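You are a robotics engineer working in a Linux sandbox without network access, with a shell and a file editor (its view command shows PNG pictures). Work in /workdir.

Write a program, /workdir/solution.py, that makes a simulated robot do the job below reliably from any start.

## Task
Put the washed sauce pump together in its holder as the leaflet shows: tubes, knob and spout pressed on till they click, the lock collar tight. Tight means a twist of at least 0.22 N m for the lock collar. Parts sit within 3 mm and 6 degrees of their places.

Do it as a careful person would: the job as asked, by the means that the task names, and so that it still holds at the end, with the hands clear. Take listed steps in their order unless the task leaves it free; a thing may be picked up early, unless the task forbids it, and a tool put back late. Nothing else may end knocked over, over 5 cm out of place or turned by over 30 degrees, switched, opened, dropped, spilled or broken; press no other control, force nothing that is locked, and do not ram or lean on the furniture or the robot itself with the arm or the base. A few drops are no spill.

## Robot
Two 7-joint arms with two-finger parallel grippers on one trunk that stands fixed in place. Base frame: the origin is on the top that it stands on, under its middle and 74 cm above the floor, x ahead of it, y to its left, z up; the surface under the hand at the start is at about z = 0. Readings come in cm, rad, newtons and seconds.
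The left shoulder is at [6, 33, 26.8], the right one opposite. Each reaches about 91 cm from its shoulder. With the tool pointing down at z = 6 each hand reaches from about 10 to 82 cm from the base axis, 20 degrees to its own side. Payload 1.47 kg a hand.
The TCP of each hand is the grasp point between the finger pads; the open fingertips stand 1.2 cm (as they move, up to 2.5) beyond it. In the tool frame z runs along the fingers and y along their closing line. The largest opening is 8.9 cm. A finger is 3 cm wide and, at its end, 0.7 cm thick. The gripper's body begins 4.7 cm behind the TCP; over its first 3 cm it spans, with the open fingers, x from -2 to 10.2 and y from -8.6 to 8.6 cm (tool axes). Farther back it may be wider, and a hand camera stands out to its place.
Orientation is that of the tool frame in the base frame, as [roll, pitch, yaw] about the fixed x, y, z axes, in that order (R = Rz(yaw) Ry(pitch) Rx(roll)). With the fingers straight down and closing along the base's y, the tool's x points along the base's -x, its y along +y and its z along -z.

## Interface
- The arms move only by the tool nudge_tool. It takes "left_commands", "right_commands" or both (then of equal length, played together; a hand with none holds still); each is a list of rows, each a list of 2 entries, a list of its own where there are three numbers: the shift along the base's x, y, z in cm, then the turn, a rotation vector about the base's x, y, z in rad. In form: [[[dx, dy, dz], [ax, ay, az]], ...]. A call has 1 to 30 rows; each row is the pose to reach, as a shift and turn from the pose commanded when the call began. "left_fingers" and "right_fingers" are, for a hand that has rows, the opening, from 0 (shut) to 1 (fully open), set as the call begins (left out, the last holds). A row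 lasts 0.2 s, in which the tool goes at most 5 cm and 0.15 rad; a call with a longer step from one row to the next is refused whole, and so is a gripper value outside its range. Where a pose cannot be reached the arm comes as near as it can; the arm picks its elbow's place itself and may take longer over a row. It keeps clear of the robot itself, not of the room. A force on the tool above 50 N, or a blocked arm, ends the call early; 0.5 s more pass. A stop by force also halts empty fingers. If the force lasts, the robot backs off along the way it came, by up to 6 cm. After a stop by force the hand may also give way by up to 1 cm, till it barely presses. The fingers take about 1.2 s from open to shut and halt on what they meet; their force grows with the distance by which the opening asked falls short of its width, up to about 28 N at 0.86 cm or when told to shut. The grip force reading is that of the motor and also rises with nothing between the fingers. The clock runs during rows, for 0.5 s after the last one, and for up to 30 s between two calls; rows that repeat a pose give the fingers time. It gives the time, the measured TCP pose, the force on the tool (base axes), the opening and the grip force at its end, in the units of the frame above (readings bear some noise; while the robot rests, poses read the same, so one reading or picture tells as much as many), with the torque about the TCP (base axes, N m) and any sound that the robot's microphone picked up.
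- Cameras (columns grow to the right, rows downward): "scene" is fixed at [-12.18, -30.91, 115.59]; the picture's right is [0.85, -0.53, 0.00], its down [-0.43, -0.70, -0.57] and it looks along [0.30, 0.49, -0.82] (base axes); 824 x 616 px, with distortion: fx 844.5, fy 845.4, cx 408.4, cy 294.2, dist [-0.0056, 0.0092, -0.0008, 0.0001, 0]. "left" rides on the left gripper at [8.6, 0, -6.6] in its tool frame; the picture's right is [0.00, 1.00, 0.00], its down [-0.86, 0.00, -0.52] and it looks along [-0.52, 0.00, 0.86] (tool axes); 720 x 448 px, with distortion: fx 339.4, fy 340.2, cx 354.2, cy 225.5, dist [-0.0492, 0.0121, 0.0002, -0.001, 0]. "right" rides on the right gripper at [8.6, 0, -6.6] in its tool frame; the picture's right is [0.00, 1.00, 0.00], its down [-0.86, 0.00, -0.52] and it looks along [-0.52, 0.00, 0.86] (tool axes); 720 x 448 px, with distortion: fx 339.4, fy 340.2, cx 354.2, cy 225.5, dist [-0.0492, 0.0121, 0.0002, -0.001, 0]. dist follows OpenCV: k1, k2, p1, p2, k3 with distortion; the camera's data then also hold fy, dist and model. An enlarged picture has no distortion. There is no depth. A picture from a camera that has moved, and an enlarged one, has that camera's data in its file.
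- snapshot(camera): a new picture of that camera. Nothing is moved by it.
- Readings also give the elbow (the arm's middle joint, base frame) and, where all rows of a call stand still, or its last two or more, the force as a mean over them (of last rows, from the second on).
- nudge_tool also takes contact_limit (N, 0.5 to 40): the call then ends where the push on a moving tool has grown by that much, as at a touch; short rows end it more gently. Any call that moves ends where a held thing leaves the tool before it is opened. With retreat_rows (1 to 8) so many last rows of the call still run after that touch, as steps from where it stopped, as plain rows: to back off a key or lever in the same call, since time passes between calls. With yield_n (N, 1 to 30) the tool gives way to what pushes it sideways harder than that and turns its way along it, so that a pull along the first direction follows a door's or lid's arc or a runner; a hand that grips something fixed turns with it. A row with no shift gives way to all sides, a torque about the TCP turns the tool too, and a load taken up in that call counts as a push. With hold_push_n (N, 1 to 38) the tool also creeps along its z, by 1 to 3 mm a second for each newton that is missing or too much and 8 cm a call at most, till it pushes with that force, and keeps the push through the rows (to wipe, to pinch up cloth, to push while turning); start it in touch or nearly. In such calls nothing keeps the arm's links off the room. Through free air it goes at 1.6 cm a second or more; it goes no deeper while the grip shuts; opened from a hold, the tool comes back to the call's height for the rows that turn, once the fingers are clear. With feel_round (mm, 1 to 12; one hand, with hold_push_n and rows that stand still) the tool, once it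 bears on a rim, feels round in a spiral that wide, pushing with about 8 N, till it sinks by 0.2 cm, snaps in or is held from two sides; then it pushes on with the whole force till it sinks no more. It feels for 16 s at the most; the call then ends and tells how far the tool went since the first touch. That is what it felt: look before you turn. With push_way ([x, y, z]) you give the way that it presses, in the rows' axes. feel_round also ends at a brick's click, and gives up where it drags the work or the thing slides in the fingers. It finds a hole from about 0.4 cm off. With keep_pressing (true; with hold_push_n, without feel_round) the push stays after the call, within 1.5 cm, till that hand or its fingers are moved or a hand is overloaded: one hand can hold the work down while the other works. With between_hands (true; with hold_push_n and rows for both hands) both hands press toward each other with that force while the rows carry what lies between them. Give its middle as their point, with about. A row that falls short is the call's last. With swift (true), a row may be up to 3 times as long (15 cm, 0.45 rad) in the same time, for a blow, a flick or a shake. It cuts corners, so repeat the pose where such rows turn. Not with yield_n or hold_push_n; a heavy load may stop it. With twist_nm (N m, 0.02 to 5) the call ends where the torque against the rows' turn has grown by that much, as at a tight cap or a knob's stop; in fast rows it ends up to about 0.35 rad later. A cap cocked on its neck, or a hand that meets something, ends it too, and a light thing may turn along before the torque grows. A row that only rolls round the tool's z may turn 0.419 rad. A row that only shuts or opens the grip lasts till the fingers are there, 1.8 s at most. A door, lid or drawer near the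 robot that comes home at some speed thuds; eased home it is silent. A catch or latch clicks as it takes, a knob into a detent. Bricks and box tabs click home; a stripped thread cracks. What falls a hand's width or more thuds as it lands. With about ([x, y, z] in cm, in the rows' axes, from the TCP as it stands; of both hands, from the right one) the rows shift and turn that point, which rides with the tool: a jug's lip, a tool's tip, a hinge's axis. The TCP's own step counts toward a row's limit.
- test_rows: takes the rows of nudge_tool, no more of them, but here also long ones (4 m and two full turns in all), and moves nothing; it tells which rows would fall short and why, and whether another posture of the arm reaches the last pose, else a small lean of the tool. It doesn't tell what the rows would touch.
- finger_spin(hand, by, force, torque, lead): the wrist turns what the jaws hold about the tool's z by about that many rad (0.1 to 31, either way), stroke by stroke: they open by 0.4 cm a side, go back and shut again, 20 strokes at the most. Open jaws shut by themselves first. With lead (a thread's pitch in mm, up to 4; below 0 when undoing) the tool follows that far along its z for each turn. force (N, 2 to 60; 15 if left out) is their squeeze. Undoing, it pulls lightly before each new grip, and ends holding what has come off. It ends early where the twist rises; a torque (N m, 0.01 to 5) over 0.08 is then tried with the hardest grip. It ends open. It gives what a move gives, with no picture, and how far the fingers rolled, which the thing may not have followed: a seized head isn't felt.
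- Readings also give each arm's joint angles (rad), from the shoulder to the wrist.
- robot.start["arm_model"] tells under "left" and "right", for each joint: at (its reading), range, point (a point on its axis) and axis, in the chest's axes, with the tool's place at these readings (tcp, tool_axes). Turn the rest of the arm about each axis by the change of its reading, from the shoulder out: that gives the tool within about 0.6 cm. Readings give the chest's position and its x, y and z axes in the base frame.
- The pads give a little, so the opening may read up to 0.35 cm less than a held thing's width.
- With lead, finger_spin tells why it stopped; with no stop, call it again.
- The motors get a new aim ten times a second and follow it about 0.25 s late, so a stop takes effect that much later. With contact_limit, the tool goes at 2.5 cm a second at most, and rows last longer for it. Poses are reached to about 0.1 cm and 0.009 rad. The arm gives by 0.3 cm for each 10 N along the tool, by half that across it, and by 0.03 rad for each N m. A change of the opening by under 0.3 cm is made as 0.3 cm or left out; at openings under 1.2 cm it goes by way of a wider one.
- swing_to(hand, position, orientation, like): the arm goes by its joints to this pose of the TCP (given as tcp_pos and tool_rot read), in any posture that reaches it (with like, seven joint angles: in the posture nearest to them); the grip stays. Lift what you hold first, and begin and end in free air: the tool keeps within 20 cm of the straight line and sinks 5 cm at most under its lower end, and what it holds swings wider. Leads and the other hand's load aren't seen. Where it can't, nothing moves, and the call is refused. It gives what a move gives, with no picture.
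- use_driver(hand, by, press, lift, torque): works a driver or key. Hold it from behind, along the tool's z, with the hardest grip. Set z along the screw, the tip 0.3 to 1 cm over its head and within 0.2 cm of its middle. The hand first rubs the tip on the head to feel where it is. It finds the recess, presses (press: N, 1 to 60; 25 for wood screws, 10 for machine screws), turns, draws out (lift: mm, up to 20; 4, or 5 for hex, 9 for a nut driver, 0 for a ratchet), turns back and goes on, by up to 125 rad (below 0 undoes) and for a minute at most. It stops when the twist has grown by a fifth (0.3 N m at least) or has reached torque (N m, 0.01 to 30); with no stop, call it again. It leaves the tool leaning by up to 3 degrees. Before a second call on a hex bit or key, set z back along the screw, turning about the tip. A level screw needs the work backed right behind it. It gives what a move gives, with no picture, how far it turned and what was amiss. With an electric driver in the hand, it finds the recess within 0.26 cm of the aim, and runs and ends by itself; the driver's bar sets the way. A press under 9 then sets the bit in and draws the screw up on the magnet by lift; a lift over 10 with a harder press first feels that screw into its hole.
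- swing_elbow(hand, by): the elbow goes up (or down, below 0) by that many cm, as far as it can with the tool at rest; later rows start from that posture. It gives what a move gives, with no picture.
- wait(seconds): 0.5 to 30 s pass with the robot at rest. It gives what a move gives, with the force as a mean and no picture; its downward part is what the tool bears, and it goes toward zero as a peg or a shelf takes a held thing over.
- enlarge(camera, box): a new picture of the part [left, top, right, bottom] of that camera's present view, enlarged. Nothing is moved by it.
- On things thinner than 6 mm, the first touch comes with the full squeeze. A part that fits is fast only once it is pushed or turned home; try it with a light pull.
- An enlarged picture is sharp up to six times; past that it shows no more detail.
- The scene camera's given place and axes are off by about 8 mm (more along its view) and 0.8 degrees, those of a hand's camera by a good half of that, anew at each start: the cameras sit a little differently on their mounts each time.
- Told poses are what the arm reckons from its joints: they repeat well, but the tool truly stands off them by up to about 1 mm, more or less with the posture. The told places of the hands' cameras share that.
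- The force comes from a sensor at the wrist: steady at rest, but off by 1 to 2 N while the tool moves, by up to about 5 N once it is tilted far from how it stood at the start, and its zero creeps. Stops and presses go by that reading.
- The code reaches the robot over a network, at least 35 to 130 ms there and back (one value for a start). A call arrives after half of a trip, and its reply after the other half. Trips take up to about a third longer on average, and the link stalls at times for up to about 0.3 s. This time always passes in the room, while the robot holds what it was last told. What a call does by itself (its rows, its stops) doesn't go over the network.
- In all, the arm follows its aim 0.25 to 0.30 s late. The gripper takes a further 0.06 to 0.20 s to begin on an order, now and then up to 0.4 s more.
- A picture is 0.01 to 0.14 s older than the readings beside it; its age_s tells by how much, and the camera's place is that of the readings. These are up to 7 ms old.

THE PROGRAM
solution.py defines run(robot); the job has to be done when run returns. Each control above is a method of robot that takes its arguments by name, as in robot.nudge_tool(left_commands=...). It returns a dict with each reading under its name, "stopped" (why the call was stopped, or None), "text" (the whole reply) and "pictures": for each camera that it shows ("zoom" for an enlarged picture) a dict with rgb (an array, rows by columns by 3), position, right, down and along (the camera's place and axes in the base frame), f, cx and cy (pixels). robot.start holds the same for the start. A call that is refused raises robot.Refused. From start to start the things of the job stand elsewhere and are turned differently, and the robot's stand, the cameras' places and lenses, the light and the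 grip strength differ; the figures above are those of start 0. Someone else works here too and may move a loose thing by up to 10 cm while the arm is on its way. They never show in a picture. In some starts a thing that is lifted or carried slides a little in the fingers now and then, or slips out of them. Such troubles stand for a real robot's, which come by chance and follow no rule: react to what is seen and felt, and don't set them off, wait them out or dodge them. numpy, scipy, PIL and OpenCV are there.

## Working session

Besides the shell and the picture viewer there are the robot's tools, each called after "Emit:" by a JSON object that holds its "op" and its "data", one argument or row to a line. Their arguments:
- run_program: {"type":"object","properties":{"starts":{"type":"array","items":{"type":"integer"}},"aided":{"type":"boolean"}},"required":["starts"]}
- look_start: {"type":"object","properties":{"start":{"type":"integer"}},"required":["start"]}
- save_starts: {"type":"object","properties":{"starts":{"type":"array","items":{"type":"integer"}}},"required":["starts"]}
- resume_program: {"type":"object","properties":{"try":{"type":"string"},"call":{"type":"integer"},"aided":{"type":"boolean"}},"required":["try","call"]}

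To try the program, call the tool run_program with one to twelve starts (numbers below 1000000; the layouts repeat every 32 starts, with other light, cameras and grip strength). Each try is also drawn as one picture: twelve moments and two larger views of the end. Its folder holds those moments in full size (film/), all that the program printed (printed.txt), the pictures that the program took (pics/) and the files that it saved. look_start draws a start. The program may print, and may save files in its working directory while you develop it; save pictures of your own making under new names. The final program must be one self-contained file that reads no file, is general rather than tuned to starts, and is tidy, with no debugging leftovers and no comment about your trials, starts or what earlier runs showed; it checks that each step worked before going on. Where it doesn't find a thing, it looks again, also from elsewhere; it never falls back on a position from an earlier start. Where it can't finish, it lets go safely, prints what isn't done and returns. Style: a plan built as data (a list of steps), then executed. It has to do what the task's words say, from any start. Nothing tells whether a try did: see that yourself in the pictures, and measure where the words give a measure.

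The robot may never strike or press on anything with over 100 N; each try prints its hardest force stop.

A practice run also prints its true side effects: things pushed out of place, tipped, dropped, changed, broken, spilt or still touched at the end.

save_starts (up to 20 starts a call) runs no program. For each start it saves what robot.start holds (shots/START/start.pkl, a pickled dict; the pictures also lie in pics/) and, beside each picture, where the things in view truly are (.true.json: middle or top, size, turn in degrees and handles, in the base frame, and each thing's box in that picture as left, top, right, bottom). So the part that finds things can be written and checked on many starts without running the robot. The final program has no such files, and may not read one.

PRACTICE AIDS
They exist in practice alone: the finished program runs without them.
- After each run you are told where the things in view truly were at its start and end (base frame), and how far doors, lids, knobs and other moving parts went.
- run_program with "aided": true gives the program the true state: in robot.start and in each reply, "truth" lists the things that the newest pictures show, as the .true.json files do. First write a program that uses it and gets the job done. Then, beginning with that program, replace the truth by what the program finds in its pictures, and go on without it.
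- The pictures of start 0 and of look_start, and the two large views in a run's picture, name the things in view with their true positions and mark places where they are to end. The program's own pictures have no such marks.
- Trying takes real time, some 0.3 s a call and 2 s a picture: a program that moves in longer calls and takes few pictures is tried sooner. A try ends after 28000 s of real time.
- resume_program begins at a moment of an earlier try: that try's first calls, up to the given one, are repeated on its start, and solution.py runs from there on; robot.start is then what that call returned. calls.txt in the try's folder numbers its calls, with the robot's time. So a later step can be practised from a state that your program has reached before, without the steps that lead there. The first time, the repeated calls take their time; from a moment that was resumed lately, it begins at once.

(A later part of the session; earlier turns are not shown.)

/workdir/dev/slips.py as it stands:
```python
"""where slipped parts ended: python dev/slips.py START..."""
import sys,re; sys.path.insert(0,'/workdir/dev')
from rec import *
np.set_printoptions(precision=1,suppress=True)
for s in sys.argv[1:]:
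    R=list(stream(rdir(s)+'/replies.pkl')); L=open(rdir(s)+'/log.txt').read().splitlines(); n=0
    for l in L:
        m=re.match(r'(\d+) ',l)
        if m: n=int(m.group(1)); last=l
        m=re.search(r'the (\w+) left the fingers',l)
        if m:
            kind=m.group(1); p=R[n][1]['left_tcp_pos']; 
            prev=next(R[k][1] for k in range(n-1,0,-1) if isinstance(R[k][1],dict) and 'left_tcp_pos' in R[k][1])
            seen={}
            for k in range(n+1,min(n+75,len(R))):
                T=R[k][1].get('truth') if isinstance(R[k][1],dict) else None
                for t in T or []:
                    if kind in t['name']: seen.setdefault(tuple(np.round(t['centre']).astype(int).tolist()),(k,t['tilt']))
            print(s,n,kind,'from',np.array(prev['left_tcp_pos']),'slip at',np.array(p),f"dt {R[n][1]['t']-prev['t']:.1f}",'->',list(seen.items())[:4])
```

```bash
cd /workdir; cat src/e_scene.py; cat dev/rec.py; cat dev/harness.py
```

```text
# ---------------------------------------------------------------- what stands where

# Where each part's lower end lies in the finished pump, in the foot's frame.
SEATS = {"ball 1": (*BIG, 2.65), "ball 2": (*SMALL, 2.65), "barrel": (*BIG, 2.6), "tube": (*SMALL, 2.6),
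         "spring": (*BIG, 4.1), "plunger": (*BIG, 8.6), "cover": (0, 0, 10.5), "collar": (*BIG, 11.4),
         "ring 1": (*BIG, 13.0), "ring 2": (*BIG, 14.2), "knob": (*BIG, 17.45), "spout": (*SMALL, 13.25)}
# The order in which parts are looked for, and the least score at which each counts as found.
WANTED = {"cover": 0.42, "knob": 0.4, "spout": 0.42, "plunger": 0.32, "barrel": 0.42, "tube": 0.42,
          "ring 1": 0.3, "ring 2": 0.3, "ball 1": 0.35, "ball 2": 0.35, "collar": 0.45, "spring": 0.45}
# Where the hand stops to look over the table: x, y and yaw (degrees) in the station's frame.
SURVEY = ((16, 28, 180), (-5.4, 20, 180), (-5.4, 0, 180), (-5.4, -20, 180), (16, -28, 180), (3, -10, -90),
          (13.4, -20, 0), (-7, -20, 0), (13.4, 0, 0), (-7, 20, 0), (13.4, 20, 0), (3, 18, 90))
SECOND_SURVEY = ((24, 32, 180), (4, 34, 135), (-14, 30, 180), (-14, 8, 135), (-14, -12, 180), (0, -32, -135),
                 (20, -34, -135), (22, -26, -45), (4, -32, 0), (-14, -10, -45), (8, 10, 45), (20, 30, 45))
SURVEY_HEIGHT = 31.0
TABLE = ((-36, -39.5), (34, 38.5))          # the corners of this job's part of the table
NEAR_EDGE = -4.5                            # nothing lies nearer to the robot's edge of the table than this x
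LEAFLET_RANGE = ((25, -18), (36, 8))        # where the leaflet's middle may stand
WORK_ROOM = (7.5, 9.0)                      # so far round the foot's middle the hand needs room
TUBE_PEG = (14.5, 16, RACK)
CUP, CUP_BORE = np.array([(6.5, 16, 2.3)]), 1.55        # the middle of the rim of the rack's cup
MOUNT_SLACK = (0.4, 0.4, 0.8, 0.01, 0.01, 0.01)


def kind_of(name):
    return name.split()[0]


def grid(low, high, spacing):
    return np.stack(np.meshgrid(*(steps(a, b, spacing) for a, b in zip(low, high)), 0.0), -1).reshape(-1, 3)


class Scene:
    """What is known of the things on the table, and the looking that keeps it so."""

    def __init__(self, rig):
        self.rig = rig
        self.station = self.foot = None
        self.leaflets = []
        self.parts, self.built = {}, set()
        self.unfound = Counter()    # how often each part was looked for in vain since it was last in the hand
        self.stale = False          # whether something may have moved since the last survey

    @property
    def arm(self):
        return self.rig.working

    # -- things

    def fixtures(self):
        return [self.station, self.foot, Thing("neighbour", self.station.T), Thing("mast", pose()), *self.leaflets]

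    def things(self, without=None):
        return self.fixtures() + [part for part in self.parts.values() if part is not without]

    def loose(self):
        return [name for name in self.parts if name not in self.built]

    def seat(self, name):
        return self.foot.T @ pose(SEATS[name], spin(-np.pi / 2))

    def pump(self, before=None):
        """The parts of the finished pump, or those that are built in before a given one."""
        names = itertools.takewhile(lambda name: name != before, SEATS)
        return [Thing(kind_of(name), self.seat(name)) for name in names]

    def lying_on(self, part):
        """The names of the loose parts that lie over this one."""
        own, found = Relief([part]), []
        for name in self.loose():
            other = self.parts[name]
            if other is not part and np.linalg.norm(other.middle - part.middle) < other.shape.reach + part.shape.reach:
                points = other.points(0.3)
                heights = own.top(points, 0.1)
                if np.sum(heights > 0) > 3 and np.mean((points[:, 2] - heights)[heights > 0]) > 0:
                    found.append(name)
        return found

    def crowds_the_foot(self, part):
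        """Whether a part lies on the foot, or stands where the hand has to go."""
        x, y, z = np.abs(local(self.foot.T, part.points(0.5))).T
        return np.any(((x < WORK_ROOM[0]) & (y < WORK_ROOM[1]) & (z > 3.8)) | ((x < 3) & (y < 5.5)))

    def lies_in_cup(self, part):
        x, y, z = part.middle - apply(self.station.T, CUP)[0]
        return part.kind == "ball" and np.hypot(x, y) < CUP_BORE and z < 0.3

    def lose(self, name):
        self.parts.pop(name, None)
        self.built.discard(name)
        self.stale = True

    # -- pictures

    def view(self, picture, own=True):
        """A picture of the working hand's camera, or of another, with the robot as it stands."""
        arms = [np.c_[arm.balls(arm.joints[None])[0], arm.radii][(arm.link < 6) | (arm is not self.arm) | (not own)]
                for arm in self.rig.arms]
        view = View(picture, self.arm.mount_error if own else np.eye(4), np.concatenate(arms + [POLE_BALLS]))
        if own:
            view.told[:3, 3] = (self.arm.tool @ self.arm.mount)[:3, 3]      # so that eye and fingers agree
            view.tool = view.told @ inverse(self.arm.mount)
            view.fingers = [Thing(finger_shape(round(self.arm.width, 1)), view.tool)]
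        return view

    def picture(self, *things, margin=1.2):
        """A new picture of the hand's camera, enlarged round the given points if there are any."""
        self.rig.call("wait", seconds=0.5)
        arm, lens = self.arm, self.rig.first_pictures[self.arm.side]
        if things:
            points = local(arm.tool @ arm.mount @ arm.mount_error, np.concatenate(things))
            depth, size = points[:, 2:].clip(3), np.array(lens["rgb"].shape[1::-1]) - 1
            pixels = lens["f"] * points[:, :2] / depth + (lens["cx"], lens["cy"])
            low = (pixels - lens["f"] * margin / depth).min(0).clip(0, size)
            high = (pixels + lens["f"] * margin / depth).max(0).clip(0, size)
            half = size / 2 * max(((high - low) / size).max(), 0.25)
            middle = ((low + high) / 2).clip(half, size - half)
            if half[0] < 0.45 * size[0]:
                box = np.r_[middle - half, middle + half].round().astype(int).tolist()
                return self.view(self.rig.call("enlarge", camera=arm.side, box=box)["pictures"]["zoom"])
        return self.view(self.rig.call("snapshot", camera=arm.side)["pictures"][arm.side])

    def tour(self, stops):
        """Pictures from those of the survey's stops that the hand can reach."""
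        arm, relief, views = self.arm, Relief(self.things()), []
        for x, y, yaw in stops:
            k = arm.polar(self.station.T @ pose((x, y, SURVEY_HEIGHT), downward(np.radians(yaw)))[None])
            k[:, [0, 3]] = k[:, [0, 3]].clip([29, -2.7], [62, 2.7])
            if arm.go(arm.from_polar(k)[0], relief, floor=SURVEY_HEIGHT - 4, opening=WIDEST):
                views.append(self.picture())
        return views

    # -- finding the fixtures

    def place_station(self, views, middles, yaws):
        for view in views:
            view.draw([])
        plates, score = place_fixture("plates", views, middles, yaws, 1.6, 1.0)
        self.station, self.foot = Thing("station", plates.T), Thing("foot", plates.T)
        return score

    def find_station(self):
        """Finds the blue holder and rack roughly, in pictures taken from where the robot stands."""
        pictures = [self.rig.call("snapshot", camera=name)["pictures"][name] for name in ("scene", "left", "right")]
        score = self.place_station([self.view(picture, own=False) for picture in pictures],
                                   grid((10, -40), (60, 70), 2.0), ROUND)
        (x0, y0), (x1, y1) = LEAFLET_RANGE
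        self.leaflets = [Thing("leaflet", self.station.T @ pose((x - SHAPES["leaflet"].middle[0], y, 0)))
                         for x in (x0 + 3, x1 - 3) for y in (y0, y1)]
        return score > 0.04

    def fit_mount(self, views):
        """Fits the error of the camera's mount to a survey; gives the station's pose as that shows it."""
        arm, fits = self.arm, []
        for depth in (0, 1.2, -1.2):
            arm.mount_error[:] = pose((0, 0, depth))
            plates = Thing("plates", self.station.T)
            for span in (2.0, 0.6):
                quality = fit(plates, views, [1, 1, 0, 0, 0, 0.05], span, mount_slack=MOUNT_SLACK)
            fits.append((quality, plates.T, arm.mount_error.copy()))
        quality, station, arm.mount_error[:] = max(fits, key=lambda found: found[0])
        arm.calibrated = quality > 0.62
        return station

    def calibrate(self, views):
        """Fits the station, the error of the camera's mount and the leaflet to the pictures of a survey."""
        first = Thing("plates", self.station.T)
        self.place_station(views, first.middle * [1, 1, 0] + grid((-4, -4), (4, 4), 1.0),
                           azimuth(first.T[:3, 0]) + steps(-0.15, 0.15, 0.05))
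        self.station.T = self.foot.T = self.fit_mount(views)
        for view in views:
            view.draw([self.station])
        leaflet, score = place_fixture("leaflet", views, apply(self.station.T, grid(*LEAFLET_RANGE, 0.8)),
                                       azimuth(self.station.T[:3, 0]) + steps(-0.16, 0.16, 0.03), 0.7, 0.2)
        if score > 0.1:
            self.leaflets = [leaflet]
        return self.arm.calibrated

    # -- finding the parts

    def spots(self, spacing):
        """Points of the table where a part may lie."""
        spots = apply(self.station.T, grid(*TABLE, spacing))
        return spots[(spots[:, 0] > NEAR_EDGE) & (Relief(self.fixtures() + self.bases()).top(spots, 0.1) < 5)]

    def bases(self, kind="base"):
        return [Thing(kind, pose(arm.shoulder * [1, 1, 0])) for arm in self.rig.arms]

    def shown(self, part, views):
        """How well the pictures show a part where it is taken to be (0 to 1), and how much of it is in sight."""
        others = self.things(without=part)
        sight = sum(len(view.outline(part, others)[0]) for view in views) / part.shape.edge_count
        for view in views:
            view.draw(others)
        quality = fit(Thing(part.kind, part.T), views, np.zeros(6), 0.05, others)
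        return (quality + match(part.shape, part.T[None], views, 0.06, 400)[0]) / 2, sight

    def least_score(self, name):
        """The score at which a part counts as seen: the lower, the longer it has been missed."""
        return WANTED[name] * max(0.88 ** self.unfound[name], 0.55)

    def take_stock(self, views):
        """Forgets the parts that a survey does not show where they were, and looks for all that are missing."""
        for name in self.loose():
            part, others = self.parts[name], self.things(without=self.parts[name])
            score, sight = self.shown(part, views)
            if sight > 0.4 and score < WANTED[name] + 0.2:
                refine(part, views, Relief(others), others, span=0.3)
                if self.shown(part, views)[0] < self.least_score(name):
                    self.lose(name)
        tube = Thing("tube", self.station.T @ pose(TUBE_PEG))
        if "tube" not in self.parts and fit(tube, views, [0.2, 0.2, 0, 0.02, 0.02, 0], 0.2, self.fixtures()) > 0.45:
            self.parts["tube"] = tube
        for name in (name for name in WANTED if name not in self.parts):
            fixed = self.fixtures() + self.bases() + [self.parts[built] for built in self.built if built != "cover"]
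            part, score = search(kind_of(name), views, self.spots, fixed, list(self.parts.values()))
            if score > self.least_score(name):
                self.parts[name] = part
            else:
                self.unfound[name] += 1
        self.stale = False

    def look_closely(self, name):
        """Brings a loose part's pose up to date from a new picture."""
        part = self.parts[name]
        view, others = self.picture(part.points(1.0)), self.things(without=part)
        refine(part, [view], Relief(others), others, span=0.3)
        score, sight = self.shown(part, [view])
        if sight > 0.08 and score < 0.75 * self.least_score(name):
            self.lose(name)
            raise Trouble(f"the {part.kind} is not where it was")

    def measure_load(self, view, slack, slides=((0, 0),), least=0.35):
        """Fits the thing in the hand to a picture, with slack in tool axes; False if it does not fit.

        It is tried as having slid down and tipped between the fingers by each of the slides."""
        load, axes = self.arm.load, view.tool[:3, :3]
        grip = apply(view.tool, (tip(self.arm.width) - 0.6) * UP[None])[0]
        tries = [Thing(load.kind, turned(shifted(view.tool @ load.T, -down * UP), tipped * axes[:, 1], grip))
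                 for down, tipped in slides]
        qualities = [fit_swivelled(held, [view], slack, max(slack[:3]), self.things(), axes, grip) for held in tries]
        if max(qualities) > least:
            load.T = inverse(view.tool) @ tries[np.argmax(qualities)].T
        return max(qualities) > least
import pickle,cv2,glob,numpy as np
def stream(p):
    with open(p,'rb') as f:
        while True:
            try: yield pickle.load(f)
            except (EOFError,pickle.UnpicklingError): return
def unpack(r):
    if isinstance(r,dict) and r.get('pictures'): r=dict(r); r['pictures']={n:{**p,'rgb':cv2.imdecode(p['rgb'],1)} for n,p in r['pictures'].items()}
    return r
def rdir(s): return sorted(glob.glob(f'/workdir/runs/*_start{s}'))[-1] if str(s).isdigit() else s
class Replay:
    class Refused(Exception): pass
    def __init__(s,d): s.it=stream(d+'/replies.pkl'); s.start=unpack(next(s.it))
    def __getattr__(s,name):
        def f(**k):
            n,r=next(s.it); assert n==name,(n,name)
            if isinstance(r,str): raise s.Refused(r)
            return unpack(r)
        return f
class Run:
    """Recorded run: at(n) gives (Builder with state at picture call n, view, truth)."""
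    def __init__(s,start,S):
        s.d=rdir(start); s.R=list(stream(s.d+'/replies.pkl')); s.states={x['n']:x for x in stream(s.d+'/states.pkl')}; s.S=S
    def at(s,n):
        S=s.S; st=s.states[n]
        class Rb: start=unpack(s.R[0])
        B=S.Builder(Rb); sc=B.scene
        for k in (*range(1,12),n-1):
            if isinstance(s.R[k][1],dict): B.rig.readings.update({a:b for a,b in s.R[k][1].items() if a!='pictures'})
        sc.station,sc.foot=S.Thing('station',st['station']),S.Thing('foot',st['foot']); sc.leaflets=[S.Thing('leaflet',T) for T in st['leaflets']]
        sc.parts={k:S.Thing(*p) for k,p in st['parts'].items()}; sc.built=set(st['built']); sc.arm.mount_error[:]=st['mount_error']
        B.arm.load=st['load'] and S.Thing(*st['load']); B.arm.aim=st['aim']
        r=unpack(s.R[n][1]); return B,sc.view(list(r['pictures'].values())[0]),r.get('truth')


# ======== dev harness
import pickle,time,traceback
np.set_printoptions(precision=2,suppress=True,linewidth=200)
NAMES={'valve ball':'ball','return spring':'spring','plunger':'plunger','pump cover':'cover','portion ring':'ring','outlet tube':'tube','lock collar':'collar','red knob':'knob','swivel spout':'spout','pump barrel':'barrel','valve foot':'foot'}
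DEV=dict(log='log.txt',truth=[],spy=None)
def log(*a):
    with open(DEV['log'],'a') as f: print(*a,file=f)
def _pack(r):
    r=dict(r)
    if r.get('pictures'): r['pictures']={n:{**p,'rgb':cv2.imencode('.png',p['rgb'])[1]} for n,p in r['pictures'].items()}
    return r
class Spy:
    def __init__(s,robot,record=True):
        s.r=robot; s.start=robot.start; s.Refused=robot.Refused; s.n=0; DEV['spy']=s
        s.out=open('replies.pkl','wb') if record else None
        if s.out: pickle.dump(_pack(robot.start),s.out)
    def __getattr__(s,name):
        def f(**k):
            s.n+=1
            try: r=getattr(s.r,name)(**k)
            except s.r.Refused as e:
                if s.out: pickle.dump((name,str(e)),s.out); s.out.flush()
                log(s.n,name,'REFUSED',str(e)[:200]); raise
            if s.out: pickle.dump((name,_pack(r)),s.out); s.out.flush()
            if r.get('truth'): DEV['truth']=r['truth']
            h='right' if 'right_commands' in k or k.get('hand')=='right' else 'left'
            opt=' '.join(f"{a.split('_')[-1]}={round(b,2) if isinstance(b,float) else b}" for a,b in k.items() if 'commands' not in a and a not in('position','orientation','like','hand'))
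            if name=='wait': pass
            elif h+'_tcp_pos' in r:
                extra={a:str(b)[:80] for a,b in r.items() if a not in('stopped','text','t','truth','pictures','chest position','chest axes') and not a.startswith(('left_','right_')) and 'joints allow' not in a and 'so far' not in a and 'stopped in' not in a}
                st=(r['stopped'] or '').replace('the force on the tool changed by as much as was asked','touch').replace('stopped in ','').replace(' (left hand)','').split(';')[0][:70]
                log(s.n,f"t{r['t']:.0f}",name[:2]+h[0],len(k.get(h+'_commands',())),opt,'p',*r[h+'_tcp_pos'],'r',*r[h+'_tool_rot'],'F',*r[h+'_force'],'M',*r[h+'_wrist_torque'],'w',r[h+'_grip_width'],st,extra or '')
            elif name=='test_rows':
                if 'every row' not in r['text']: log(s.n,'test',h,r['text'][:200].replace('\n',' '))
            else: log(s.n,name,opt)
            return r
        return f
def _vs(thing):
    c=[t for t in DEV['truth'] if NAMES.get(t['name'])==thing.kind]
    s=f"{thing.middle} lean {np.degrees(lean(thing.T)):.1f}"
    if not c: return s
    t=min(c,key=lambda t:np.linalg.norm(t['centre']-thing.middle))
    return s+f" err {thing.middle-t['centre']} tilt {t['tilt']}"
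def _wrap(owner,name,after):
    old=getattr(owner,name)
    def new(*a,**k):
        r=old(*a,**k); after(r,*a,**k); return r
    setattr(owner,name,new)
_search,_fit=search,fit
def search(kind,*a):
    DEV['quiet']=True; th,sc=_search(kind,*a); DEV['quiet']=False
    log('  SEARCH',kind,f'{sc:.2f}',th and _vs(th)); return th,sc
def fit(thing,views,slack,*a,**k):
    T0=thing.T; m0=thing.middle; q=_fit(thing,views,slack,*a,**k)
    if len(views)==1 and np.any(slack): log('  fit',thing.kind,f'q {q:.2f} moved',thing.middle-m0,np.degrees(turn_between(T0,thing.T)).round(1),'at',_vs(thing))
    return q
_wrap(Scene,'shown',lambda r,s,p,v:log('  shown',p.kind,f'{r[0]:.2f} sight {r[1]:.2f} views {len(v)}'))
_wrap(Scene,'calibrate',lambda r,s,v:log('  CALIB',r,len(v),s.station.T[:3,3],s.arm.mount_error[:3,3],len(s.leaflets)))
_wrap(Handler,'approach',lambda r,s,p,fit_:log('  APPROACH',p.kind,fit_,r and f'w {r.width:.1f} open {r.opening:.1f} tilt {np.degrees(np.pi-lean(p.T@r.T)):.0f}'))
_wrap(Builder,'lower',lambda r,s,st,*a:log('  LOWER',st.part,r,f'height {s.height(st):.2f}','held',s.arm.held.T[:2,3],'trim',s.trim))
_wrap(Builder,'line_up',lambda r,s,st:log('  LINEUP',st.part,s.trim,'held',s.arm.held.T[:3,3],'targets',*[(s.way(st,m+.3)@s.arm.load.T)[:2,3] for _,m in st.onto],'load y',round(s.arm.load.T[1,3],2)))
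_carry=Builder.carry_out
def _carry_out(s,step):
    DEV['step']=step.action+' '+step.part; log(f'== {step.action} {step.part} call {DEV["spy"].n} cpu {time.process_time():.0f}'); return _carry(s,step)
Builder.carry_out=_carry_out
_print=print
def print(*a,**k):
    if 'file' in k: return _print(*a,**k)
    log('!!',*a); _print(*a)
_run=run
def run(robot):
    try: _run(Spy(robot))
    except Exception: log('CRASH',traceback.format_exc()); raise
    log(f'END cpu {time.process_time():.0f}')
def _dump(view,s,*a,**k):
    with open(DEV.get('states','states.pkl'),'ab') as f:
        pickle.dump(dict(n=DEV['spy'].n,parts={n:(p.kind,p.T) for n,p in s.parts.items()},built=set(s.built),station=s.station.T,foot=s.foot.T,leaflets=[l.T for l in s.leaflets],
                         load=s.arm.load and (s.arm.load.kind,s.arm.load.T),mount_error=s.arm.mount_error.copy(),step=DEV.get('step'),aim=s.arm.aim),f)
_wrap(Scene,'picture',_dump)
_tool_for=Builder.tool_for
def _skew(s,step,height):   # TEST: put the spout on askew
    T=_tool_for(s,step,height)
    return turned(T,0.15*UP,s.scene.seat(step.part)[:3,3]) if step.part=='spout' and SKEW else T
Builder.tool_for=_skew
SKEW=False
_wrap(Builder,'off_the_rim',lambda r,s,st:log('  RIM',st.part,r[:2],f'height {s.height(st):.2f}','held',s.arm.held.T[:2,3]))
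_wrap(Scene,'fit_mount',lambda r,s,v:log('  MOUNT',s.arm.side,s.arm.calibrated,len(v),r[:3,3],s.arm.mount_error[:3,3]))
```

```bash
cd /workdir; cat runs/048_start239/printed.txt | tail -30; ls runs/048_start239; python dev/slips.py 237 239 2>&1 | tail -30; tail -20 runs/048_start237/printed.txt; tail -20 runs/048_start236/printed.txt
```

```text
lay ready (cover): the cover left the fingers
lay ready (cover): no grasp was found for the cover
lay ready (cover): no grasp was found for the cover
lay ready (cover): no grasp was found for the cover
lay ready (cover): no grasp was found for the cover
lay ready (cover): no grasp was found for the cover
lay ready (cover): no grasp was found for the cover
lay ready (cover): no grasp was found for the cover
not done: lay ready (cover), lay ready (barrel), lay ready (plunger), lay ready (spring), lay ready (tube), lay ready (collar), lay ready (ring 1), lay ready (ring 2), lay ready (knob), lay ready (spout), press on (barrel), press on (tube), drop in (spring), slide on (plunger), bridge (cover), screw on (collar), slide on (ring 1), slide on (ring 2), press on (knob), press on (spout), swivel (spout)
calls.txt
film
film.png
log.txt
pics
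printed.txt
replies.pkl
solution.py
states.pkl
237 178 barrel from [14.4 12.1  5.6] slip at [15.1  9.7 11.4] dt 2.2 -> [((4, 7, 2), (179, 87))]
239 172 cover from [48.  42.2  6.4] slip at [48.  42.2  6.7] dt 1.1 -> [((48, 37, 1), (173, 18))]
lay ready (barrel): the barrel left the fingers
lay ready (barrel): no grasp was found for the barrel
lay ready (barrel): the barrel is not where it was
lay ready (barrel): the barrel is not where it was
lay ready (barrel): no grasp was found for the barrel
lay ready (barrel): no grasp was found for the barrel
lay ready (barrel): no grasp was found for the barrel
lay ready (barrel): no grasp was found for the barrel
not done: lay ready (barrel), lay ready (plunger), lay ready (spring), lay ready (tube), lay ready (collar), lay ready (ring 1), lay ready (ring 2), lay ready (knob), lay ready (spout), press on (barrel), press on (tube), drop in (spring), slide on (plunger), bridge (cover), screw on (collar), slide on (ring 1), slide on (ring 2), press on (knob), press on (spout), swivel (spout)
lay ready (plunger): the plunger could not be laid ready
lay ready (plunger): the left arm was stopped: out of reach
screw on (collar): tight at a twist of 0.44 N m
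the pump is put together
```

```bash
cd /workdir; sed -n '/== lay_ready cover/,$p' runs/048_start239/log.txt | cut -c1-210 | head -90
```

```text
== lay_ready cover call 137 cpu 38
  APPROACH cover False None
138 t215 nul 2  p 30.07 27.31 14.5 r -3.135 -0.003 -1.568 F 0.4 0.1 -0.1 M -0.03 0.07 0.0 w 2.44  
139 t216 nul 1 fingers=0.4 p 30.09 27.32 14.48 r 3.14 -0.007 -1.566 F 0.1 0.1 -0.4 M -0.03 0.01 -0.01 w 3.56  
141 t221 nul 23  p 44.62 47.57 18.41 r 3.141 0.002 1.046 F -0.2 -0.3 -0.2 M 0.05 -0.03 0.0 w 3.56  
  APPROACH tube False w 1.6 open 3.6 tilt 0
143 enlarge camera=left box=[218, 118, 494, 290]
  fit tube q 0.79 moved [-0.03 -0.09 -0.02] [-0.6  0.3  0. ] at [44.55 47.47  6.78] lean 0.7 err [ 0.05 -0.03 -0.02] tilt 0
  fit tube q 0.70 moved [0.01 0.02 0.  ] [-0. -0. -0.] at [44.56 47.48  6.8 ] lean 0.0 err [ 0.06 -0.02  0.  ] tilt 0
  shown tube 0.55 sight 0.63 views 1
144 t225 nul 2 limit=4 p 44.53 47.44 14.4 r -3.14 0.004 1.046 F 0.3 -0.2 -0.3 M 0.02 0.05 0.0 w 3.56  
145 t227 nul 7 limit=4 p 44.58 47.5 11.91 r -3.14 0.002 1.046 F 0.1 -0.1 -0.1 M 0.01 0.03 0.01 w 3.56  
146 t228 nul 1 fingers=0.07 p 44.58 47.5 11.89 r 3.14 0.0 1.046 F 0.1 -0.5 -0.4 M 0.03 0.03 0.0 w 1.61  
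147 t230 nul 2  p 44.53 47.47 14.45 r 3.14 -0.002 1.046 F 0.0 0.0 -1.2 M -0.01 0.0 0.0 w 1.61  
149 t237 nul 30  p 44.19 15.51 17.22 r -3.14 -0.002 0.063 F 0.2 0.0 -1.2 M 0.0 0.03 0.0 w 1.56  
150 t238 nul 2  p 44.2 15.51 14.1 r 3.142 -0.002 0.063 F 0.1 0.0 -1.1 M -0.02 0.02 0.01 w 1.56  
152 enlarge camera=left box=[119, 149, 599, 447]
  fit tube q 0.73 moved [ 0.03 -0.05 -0.03] [-0.1  0.5  0. ] at [44.22 15.52  8.99] lean 0.3 err [ 0.02 -0.08  0.09] tilt 0
153 t241 nul 2 limit=4 p 44.13 15.51 12.32 r -3.137 -0.009 0.063 F -0.1 -0.1 -1.1 M 0.01 0.0 0.01 w 1.56  
154 t243 nul 10 limit=2.5 p 44.11 15.56 11.26 r -3.137 -0.009 0.063 F 0.0 0.0 -0.1 M 0.04 0.02 0.0 w 1.56 row 8: touch 
155 t244 nul 1 fingers=0.36 p 44.11 15.56 11.26 r -3.137 -0.009 0.063 F 0.2 -0.1 -0.5 M 0.01 0.03 0.0 w 3.17  
156 t245 nul 3  p 44.09 15.58 17.79 r -3.137 -0.01 0.063 F 0.1 -0.4 -0.4 M 0.05 0.01 0.0 w 3.17  
158 enlarge camera=left box=[222, 119, 493, 288]
  fit tube q 0.61 moved [-0.09  0.08 -0.02] [-0.   0.6 -0. ] at [44.09 15.61  5.98] lean 0.6 err [-0.01 -0.09 -0.02] tilt 0
  fit tube q 0.56 moved [ 0.02 -0.    0.  ] [-0.  0.  0.] at [44.11 15.61  6.  ] lean 0.0 err [ 0.01 -0.09  0.  ] tilt 0
  shown tube 0.52 sight 0.64 views 1
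159 t248 nul 1 fingers=0.48 p 44.1 15.59 17.77 r 3.14 -0.012 0.063 F 0.2 -0.2 -0.5 M 0.02 0.04 0.0 w 4.29  
161 t250 nul 6  p 44.11 15.59 29.99 r 3.136 -0.004 0.063 F 0.1 -0.3 -0.6 M 0.03 0.02 -0.01 w 4.29  
162 t254 swl 0  p 47.03 42.04 30.01 r 3.14 0.002 2.92 F 0.1 -0.5 -0.3 M 0.07 0.03 0.0 w 4.29  
164 t256 nul 9  p 47.8 42.15 10.39 r 3.138 0.033 -3.11 F -0.1 -0.1 -0.3 M 0.0 -0.01 0.0 w 4.29  
  APPROACH cover False w 2.3 open 4.3 tilt 2
166 enlarge camera=left box=[76, 82, 410, 290]
  fit cover q 0.89 moved [ 0.08 -0.   -0.05] [-0.  -0.3  0. ] at [47.34 37.31  1.28] lean 19.7 err [ 0.14  0.01 -0.02] tilt 20
  shown cover 0.77 sight 0.68 views 1
167 t260 nul 2 limit=4 p 47.99 42.21 6.38 r 3.138 0.033 -3.11 F 0.2 0.0 -0.6 M -0.01 0.03 0.01 w 4.29  
168 t262 nul 7 limit=4 p 48.05 42.21 3.92 r 3.138 0.035 -3.11 F 0.1 0.0 -0.3 M 0.0 0.02 0.01 w 4.29  
169 t264 nul 1 fingers=0.14 p 48.04 42.22 3.92 r -3.138 0.039 -3.11 F 0.0 0.0 -0.4 M 0.0 -0.01 0.0 w 2.11  
170 t265 nul 2  p 48.01 42.21 6.41 r -3.138 0.039 -3.11 F 0.3 0.0 -0.3 M -0.02 0.05 0.0 w 2.11  
172 t266 nul 30  p 48.02 42.22 6.68 r -3.138 0.039 -3.11 F 0.2 0.1 -0.6 M -0.03 0.03 0.0 w 1.23 row 1: the held thing left the tool 
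!! lay ready (cover): the cover left the fingers
== lay_ready cover call 172 cpu 43
173 t267 nul 1  p 48.02 42.23 9.69 r -3.138 0.04 -3.11 F -0.1 0.1 -0.3 M -0.02 -0.02 -0.01 w 1.23  
174 t269 nul 6  p 47.96 42.25 29.56 r -3.138 0.039 -3.11 F 0.1 -0.2 -0.3 M 0.02 0.01 0.0 w 1.23  
175 t271 nul 1 fingers=1.0 p 47.97 42.21 29.51 r -3.136 0.038 -3.112 F 0.1 -0.2 -0.5 M 0.02 0.02 0.0 w 8.84  
177 t274 nul 8  p 46.08 59.59 30.99 r -3.138 0.004 -3.14 F -0.1 0.0 -0.7 M 0.0 -0.01 0.0 w 8.84  
179 snapshot camera=left
181 t278 nul 9  p 26.5 53.44 30.95 r -3.14 0.004 -3.14 F 0.3 0.0 -0.3 M -0.01 0.04 0.0 w 8.84  
183 snapshot camera=left
185 t280 nul 3  p 26.49 53.41 29.96 r -3.14 0.004 -3.14 F -0.2 -0.2 -0.3 M 0.02 -0.02 0.0 w 8.84  
186 t287 swl 0  p 34.95 30.82 30.03 r 3.14 0.0 -2.773 F 0.1 0.1 -0.5 M -0.02 0.02 -0.01 w 8.84  
188 t288 nul 3  p 34.89 30.82 31.03 r 3.14 0.0 -2.772 F -0.1 0.3 -0.6 M -0.06 -0.01 0.0 w 8.84  
190 snapshot camera=left
192 t292 nul 9  p 25.0 11.07 30.99 r 3.14 0.0 3.14 F 0.2 0.3 -0.3 M -0.04 0.03 0.0 w 8.84  
194 snapshot camera=left
196 t296 nul 9  p 46.1 3.61 30.96 r 3.14 -0.002 -3.142 F 0.2 0.0 -0.1 M -0.01 0.03 0.0 w 8.84  
198 snapshot camera=left
200 t301 nul 15  p 33.08 21.58 31.01 r 3.14 -0.002 -1.571 F -0.1 -0.1 -0.2 M 0.0 -0.01 0.0 w 8.84  
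202 snapshot camera=left
204 t304 nul 3  p 33.11 21.6 29.97 r 3.14 -0.002 -1.572 F -0.2 0.0 0.0 M -0.01 -0.03 0.0 w 8.84  
205 t307 swl 0  p 42.47 12.12 29.96 r -3.14 -0.002 0.003 F 0.1 0.2 -0.1 M -0.03 0.02 0.0 w 8.84  
207 t308 nul 3  p 43.45 11.58 31.03 r -3.14 -0.002 0.002 F -0.2 0.1 -0.1 M -0.02 -0.02 -0.01 w 8.84  
209 snapshot camera=left
211 t312 nul 9  p 24.04 10.32 30.97 r -3.14 -0.002 0.002 F 0.3 -0.2 -0.1 M 0.03 0.05 0.0 w 8.84  
213 snapshot camera=left
215 t317 nul 12  p 43.49 31.61 30.99 r -3.14 -0.002 0.002 F -0.1 -0.3 0.0 M 0.04 0.0 0.0 w 8.84  
217 snapshot camera=left
219 t320 nul 3  p 43.48 31.56 29.98 r -3.14 -0.002 0.002 F -0.1 -0.3 0.1 M 0.05 0.0 0.0 w 8.84  
220 t322 swl 0  p 25.55 54.38 29.98 r 3.138 -0.004 -0.002 F -0.1 -0.1 -0.1 M 0.04 -0.01 0.0 w 8.84  
222 t323 nul 3  p 25.59 54.34 31.01 r 3.14 -0.002 -0.002 F -0.1 0.1 -0.1 M -0.01 -0.01 -0.01 w 8.84  
224 snapshot camera=left
226 t327 nul 8  p 43.5 51.59 31.02 r 3.14 -0.002 -0.002 F -0.2 0.0 0.0 M -0.01 -0.02 -0.01 w 8.84  
228 snapshot camera=left
230 t332 nul 15  p 33.09 49.57 31.0 r -3.14 0.004 1.571 F 0.1 0.0 -0.2 M -0.01 0.03 -0.01 w 8.84  
232 snapshot camera=left
  shown knob 0.74 sight 2.41 views 12
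  shown spout 0.66 sight 4.21 views 12
  shown plunger 0.46 sight 6.78 views 12
  shown plunger 0.47 sight 6.78 views 12
  shown ring 0.73 sight 6.29 views 12
  shown ring 0.68 sight 3.33 views 12
  shown collar 0.68 sight 4.07 views 12
  shown spring 0.67 sight 5.44 views 12
  shown barrel 0.59 sight 3.30 views 12
  shown barrel 0.62 sight 3.29 views 12
  shown tube 0.54 sight 5.24 views 12
  shown tube 0.64 sight 5.26 views 12
  SEARCH cover 0.80 [47.56 37.38  1.25] lean 18.1 err [0.06 0.08 0.05] tilt 18
  APPROACH cover False None
!! lay ready (cover): no grasp was found for the cover
== lay_ready cover call 232 cpu 48
```

```bash
cd /workdir; sed -n '/== lay_ready barrel/,$p' runs/048_start237/log.txt | cut -c1-200 | grep -v "shown\|nul\b" | head -150
```

```text
== lay_ready barrel call 163 cpu 40
168 t254 swl 0  p 17.56 6.44 29.99 r -3.138 -0.002 -0.864 F -0.2 -0.3 -0.8 M 0.05 -0.03 0.0 w 5.63  
  APPROACH barrel False w 3.6 open 5.6 tilt 27
172 enlarge camera=left box=[170, 60, 557, 302]
  fit barrel q 0.67 moved [-0.18  0.06 -0.09] [-0.1 -0.3 -0.1] at [13.99 12.58  1.96] lean 86.7 err [-0.11 -0.02 -0.14] tilt 87
  fit barrel q 0.59 moved [-0.07  0.1   0.  ] [ 0.6  0.5 -0.2] at [14.03 12.56  2.07] lean 87.5 err [-0.07 -0.04 -0.03] tilt 87
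  fit barrel q 0.61 moved [ 0.01 -0.02 -0.  ] [ 0.  -0.   0.1] at [14.04 12.54  2.05] lean 87.0 err [-0.06 -0.06 -0.05] tilt 87
!! lay ready (barrel): the barrel left the fingers
== lay_ready barrel call 178 cpu 42
184 t278 swl 0  p 46.07 29.48 29.97 r -3.14 -0.002 -2.785 F -0.3 -0.6 -0.5 M 0.1 -0.05 0.0 w 8.88  
188 snapshot camera=left
192 snapshot camera=left
196 snapshot camera=left
199 t290 swl 0  p 20.29 -6.5 29.96 r 3.14 0.0 3.14 F -0.2 -0.6 -0.9 M 0.1 -0.01 0.01 w 8.88  
203 snapshot camera=left
207 snapshot camera=left
211 snapshot camera=left
215 snapshot camera=left
219 snapshot camera=left
223 snapshot camera=left
227 snapshot camera=left
230 t321 swl 0  p 43.48 21.52 29.98 r 3.141 0.003 0.003 F -0.7 -0.6 -0.3 M 0.09 -0.1 0.01 w 8.88  
234 snapshot camera=left
238 snapshot camera=left
  SEARCH barrel 0.39 [4.3  7.21 2.06] lean 87.0 err [ 0.1  -0.09 -0.04] tilt 87
242 snapshot camera=left
246 snapshot camera=left
249 t348 swl 0  p 34.64 28.55 30.01 r -3.14 0.0 -2.853 F -0.1 -0.5 -0.1 M 0.09 -0.02 0.0 w 8.88  
253 snapshot camera=left
257 snapshot camera=left
260 t358 swl 0  p 15.49 -7.96 29.99 r 3.14 -0.003 3.141 F -0.2 -0.9 0.0 M 0.14 -0.03 0.0 w 8.88  
264 snapshot camera=left
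268 snapshot camera=left
272 snapshot camera=left
276 snapshot camera=left
280 snapshot camera=left
284 snapshot camera=left
288 snapshot camera=left
291 t388 swl 0  p 47.99 31.59 29.99 r -3.14 0.0 0.787 F -0.2 0.0 -0.3 M 0.01 -0.05 0.0 w 8.88  
295 snapshot camera=left
  SEARCH barrel 0.41 [4.3  7.23 2.05] lean 87.0 err [ 0.1  -0.07 -0.05] tilt 87
299 swing_to REFUSED it found no way there; nothing moved
302 swing_to REFUSED it found no way there; nothing moved
  APPROACH barrel False None
306 t405 swl 0  p 12.69 4.79 29.97 r 3.138 0.002 0.377 F -0.1 -0.6 0.0 M 0.1 -0.02 0.0 w 0.0  
317 t430 swl 0  p 46.03 29.5 29.98 r -3.138 -0.002 -2.789 F -0.4 -0.6 -0.2 M 0.09 -0.06 0.01 w 8.88  
321 snapshot camera=left
325 snapshot camera=left
329 snapshot camera=left
332 t443 swl 0  p 20.3 -6.57 30.0 r -3.142 0.002 3.14 F -0.2 -0.1 -0.5 M 0.02 -0.04 0.01 w 8.88  
336 snapshot camera=left
340 snapshot camera=left
344 snapshot camera=left
348 snapshot camera=left
352 snapshot camera=left
356 snapshot camera=left
360 snapshot camera=left
363 t473 swl 0  p 43.52 21.5 29.96 r -3.14 0.002 0.003 F -0.3 -0.4 -0.3 M 0.06 -0.06 0.0 w 8.88  
367 snapshot camera=left
371 snapshot camera=left
  SEARCH barrel 0.32 [2.95 6.45 2.05] lean 87.0 err [ 0.35 -0.15  0.05] tilt 87
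375 snapshot camera=left
379 snapshot camera=left
382 t499 swl 0  p 34.65 28.53 29.97 r 3.142 0.0 -2.855 F 0.1 -0.4 0.0 M 0.06 0.02 0.01 w 8.88  
386 snapshot camera=left
390 snapshot camera=left
393 t509 swl 0  p 15.48 -7.93 30.02 r 3.14 0.004 -3.14 F -0.2 -0.4 -0.5 M 0.07 -0.05 0.0 w 8.88  
397 snapshot camera=left
401 snapshot camera=left
405 snapshot camera=left
409 snapshot camera=left
413 snapshot camera=left
417 snapshot camera=left
421 snapshot camera=left
424 t539 swl 0  p 47.96 31.53 30.0 r 3.138 -0.002 0.786 F -0.2 -0.5 0.0 M 0.08 -0.04 0.02 w 8.88  
428 snapshot camera=left
  SEARCH barrel 0.39 [2.66 6.51 2.06] lean 87.0 err [ 0.06 -0.09  0.06] tilt 87
432 swing_to REFUSED it found no way there; nothing moved
435 swing_to REFUSED it found no way there; nothing moved
  APPROACH barrel False None
439 t557 swl 0  p 10.28 4.4 30.02 r 3.137 -0.002 -0.12 F 0.3 -0.2 0.1 M 0.04 0.02 0.01 w 0.0  
450 t582 swl 0  p 46.06 29.45 30.03 r -3.138 -0.004 -2.787 F -0.1 -0.2 -0.3 M 0.02 -0.03 0.01 w 8.88  
454 snapshot camera=left
458 snapshot camera=left
462 snapshot camera=left
465 t594 swl 0  p 20.36 -6.48 30.03 r 3.142 0.0 3.14 F 0.2 0.4 -0.6 M -0.06 0.03 0.01 w 8.88  
469 snapshot camera=left
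473 snapshot camera=left
477 snapshot camera=left
481 snapshot camera=left
485 snapshot camera=left
489 snapshot camera=left
493 snapshot camera=left
496 t625 swl 0  p 43.53 21.47 29.99 r -3.142 0.003 0.002 F -0.2 0.2 -0.2 M -0.04 -0.04 0.02 w 8.88  
500 snapshot camera=left
504 snapshot camera=left
  SEARCH barrel 0.38 [2.83 6.42 2.06] lean 87.0 err [ 0.23 -0.18  0.06] tilt 87
508 swing_to REFUSED it found no way there; nothing moved
511 swing_to REFUSED it found no way there; nothing moved
515 swing_to REFUSED it found no way there; nothing moved
  APPROACH barrel False None
527 t674 swl 0  p 46.07 29.46 30.03 r -3.139 -0.002 -2.789 F -0.3 0.1 0.0 M -0.02 -0.07 0.0 w 8.88  
531 snapshot camera=left
535 snapshot camera=left
539 snapshot camera=left
542 t687 swl 0  p 20.32 -6.51 30.0 r 3.14 0.0 -3.14 F -0.1 0.2 -0.3 M -0.02 -0.02 0.01 w 8.88  
546 snapshot camera=left
550 snapshot camera=left
554 snapshot camera=left
558 snapshot camera=left
562 snapshot camera=left
566 snapshot camera=left
570 snapshot camera=left
573 t718 swl 0  p 43.45 21.49 29.99 r -3.138 0.002 0.0 F -0.5 -0.1 -0.2 M 0.01 -0.09 0.01 w 8.88  
577 snapshot camera=left
581 snapshot camera=left
  SEARCH barrel 0.43 [2.24 6.27 2.05] lean 87.0 err [ 0.14 -0.13  0.05] tilt 87
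  APPROACH barrel False None
585 swing_to REFUSED it found no way there; nothing moved
588 t738 swl 0  p 11.08 4.46 29.99 r 3.14 0.002 0.974 F -0.2 -0.2 -0.3 M 0.04 -0.05 0.01 w 0.0  
599 t763 swl 0  p 46.05 29.43 29.93 r 3.138 -0.002 -2.787 F -0.2 -0.4 -0.4 M 0.07 -0.05 0.01 w 8.88  
603 snapshot camera=left
607 snapshot camera=left
611 snapshot camera=left
614 t776 swl 0  p 20.35 -6.53 29.98 r 3.14 0.0 -3.141 F -0.3 -0.2 -0.2 M 0.04 -0.05 0.01 w 8.88  
618 snapshot camera=left
622 snapshot camera=left
626 snapshot camera=left
630 snapshot camera=left
634 snapshot camera=left
638 snapshot camera=left
642 snapshot camera=left
645 t806 swl 0  p 43.49 21.44 30.02 r -3.142 0.005 0.0 F -0.5 -0.2 -0.4 M 0.02 -0.1 0.0 w 8.88  
649 snapshot camera=left
653 snapshot camera=left
  SEARCH barrel 0.43 [2.21 6.26 2.05] lean 87.0 err [ 0.11 -0.14  0.05] tilt 87
  APPROACH barrel False None
!! lay ready (barrel): no grasp was found for the barrel
== lay_ready barrel call 653 cpu 95
  APPROACH barrel False None
657 swing_to REFUSED it found no way there; nothing moved
660 t828 swl 0  p 9.61 4.23 29.95 r -3.142 0.0 1.255 F -0.4 -0.1 -0.3 M 0.01 -0.07 0.01 w 0.0  
671 t854 swl 0  p 46.03 29.49 30.03 r -3.14 -0.002 -2.787 F -0.5 -0.4 -0.4 M 0.06 -0.09 0.0 w 8.88  
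675 snapshot camera=left
679 snapshot camera=left
683 snapshot camera=left
686 t867 swl 0  p 20.35 -6.48 29.97 r 3.142 0.003 -3.14 F -0.3 0.0 -0.3 M 0.01 -0.05 0.01 w 8.88  
690 snapshot camera=left
694 snapshot camera=left
698 snapshot camera=left
```

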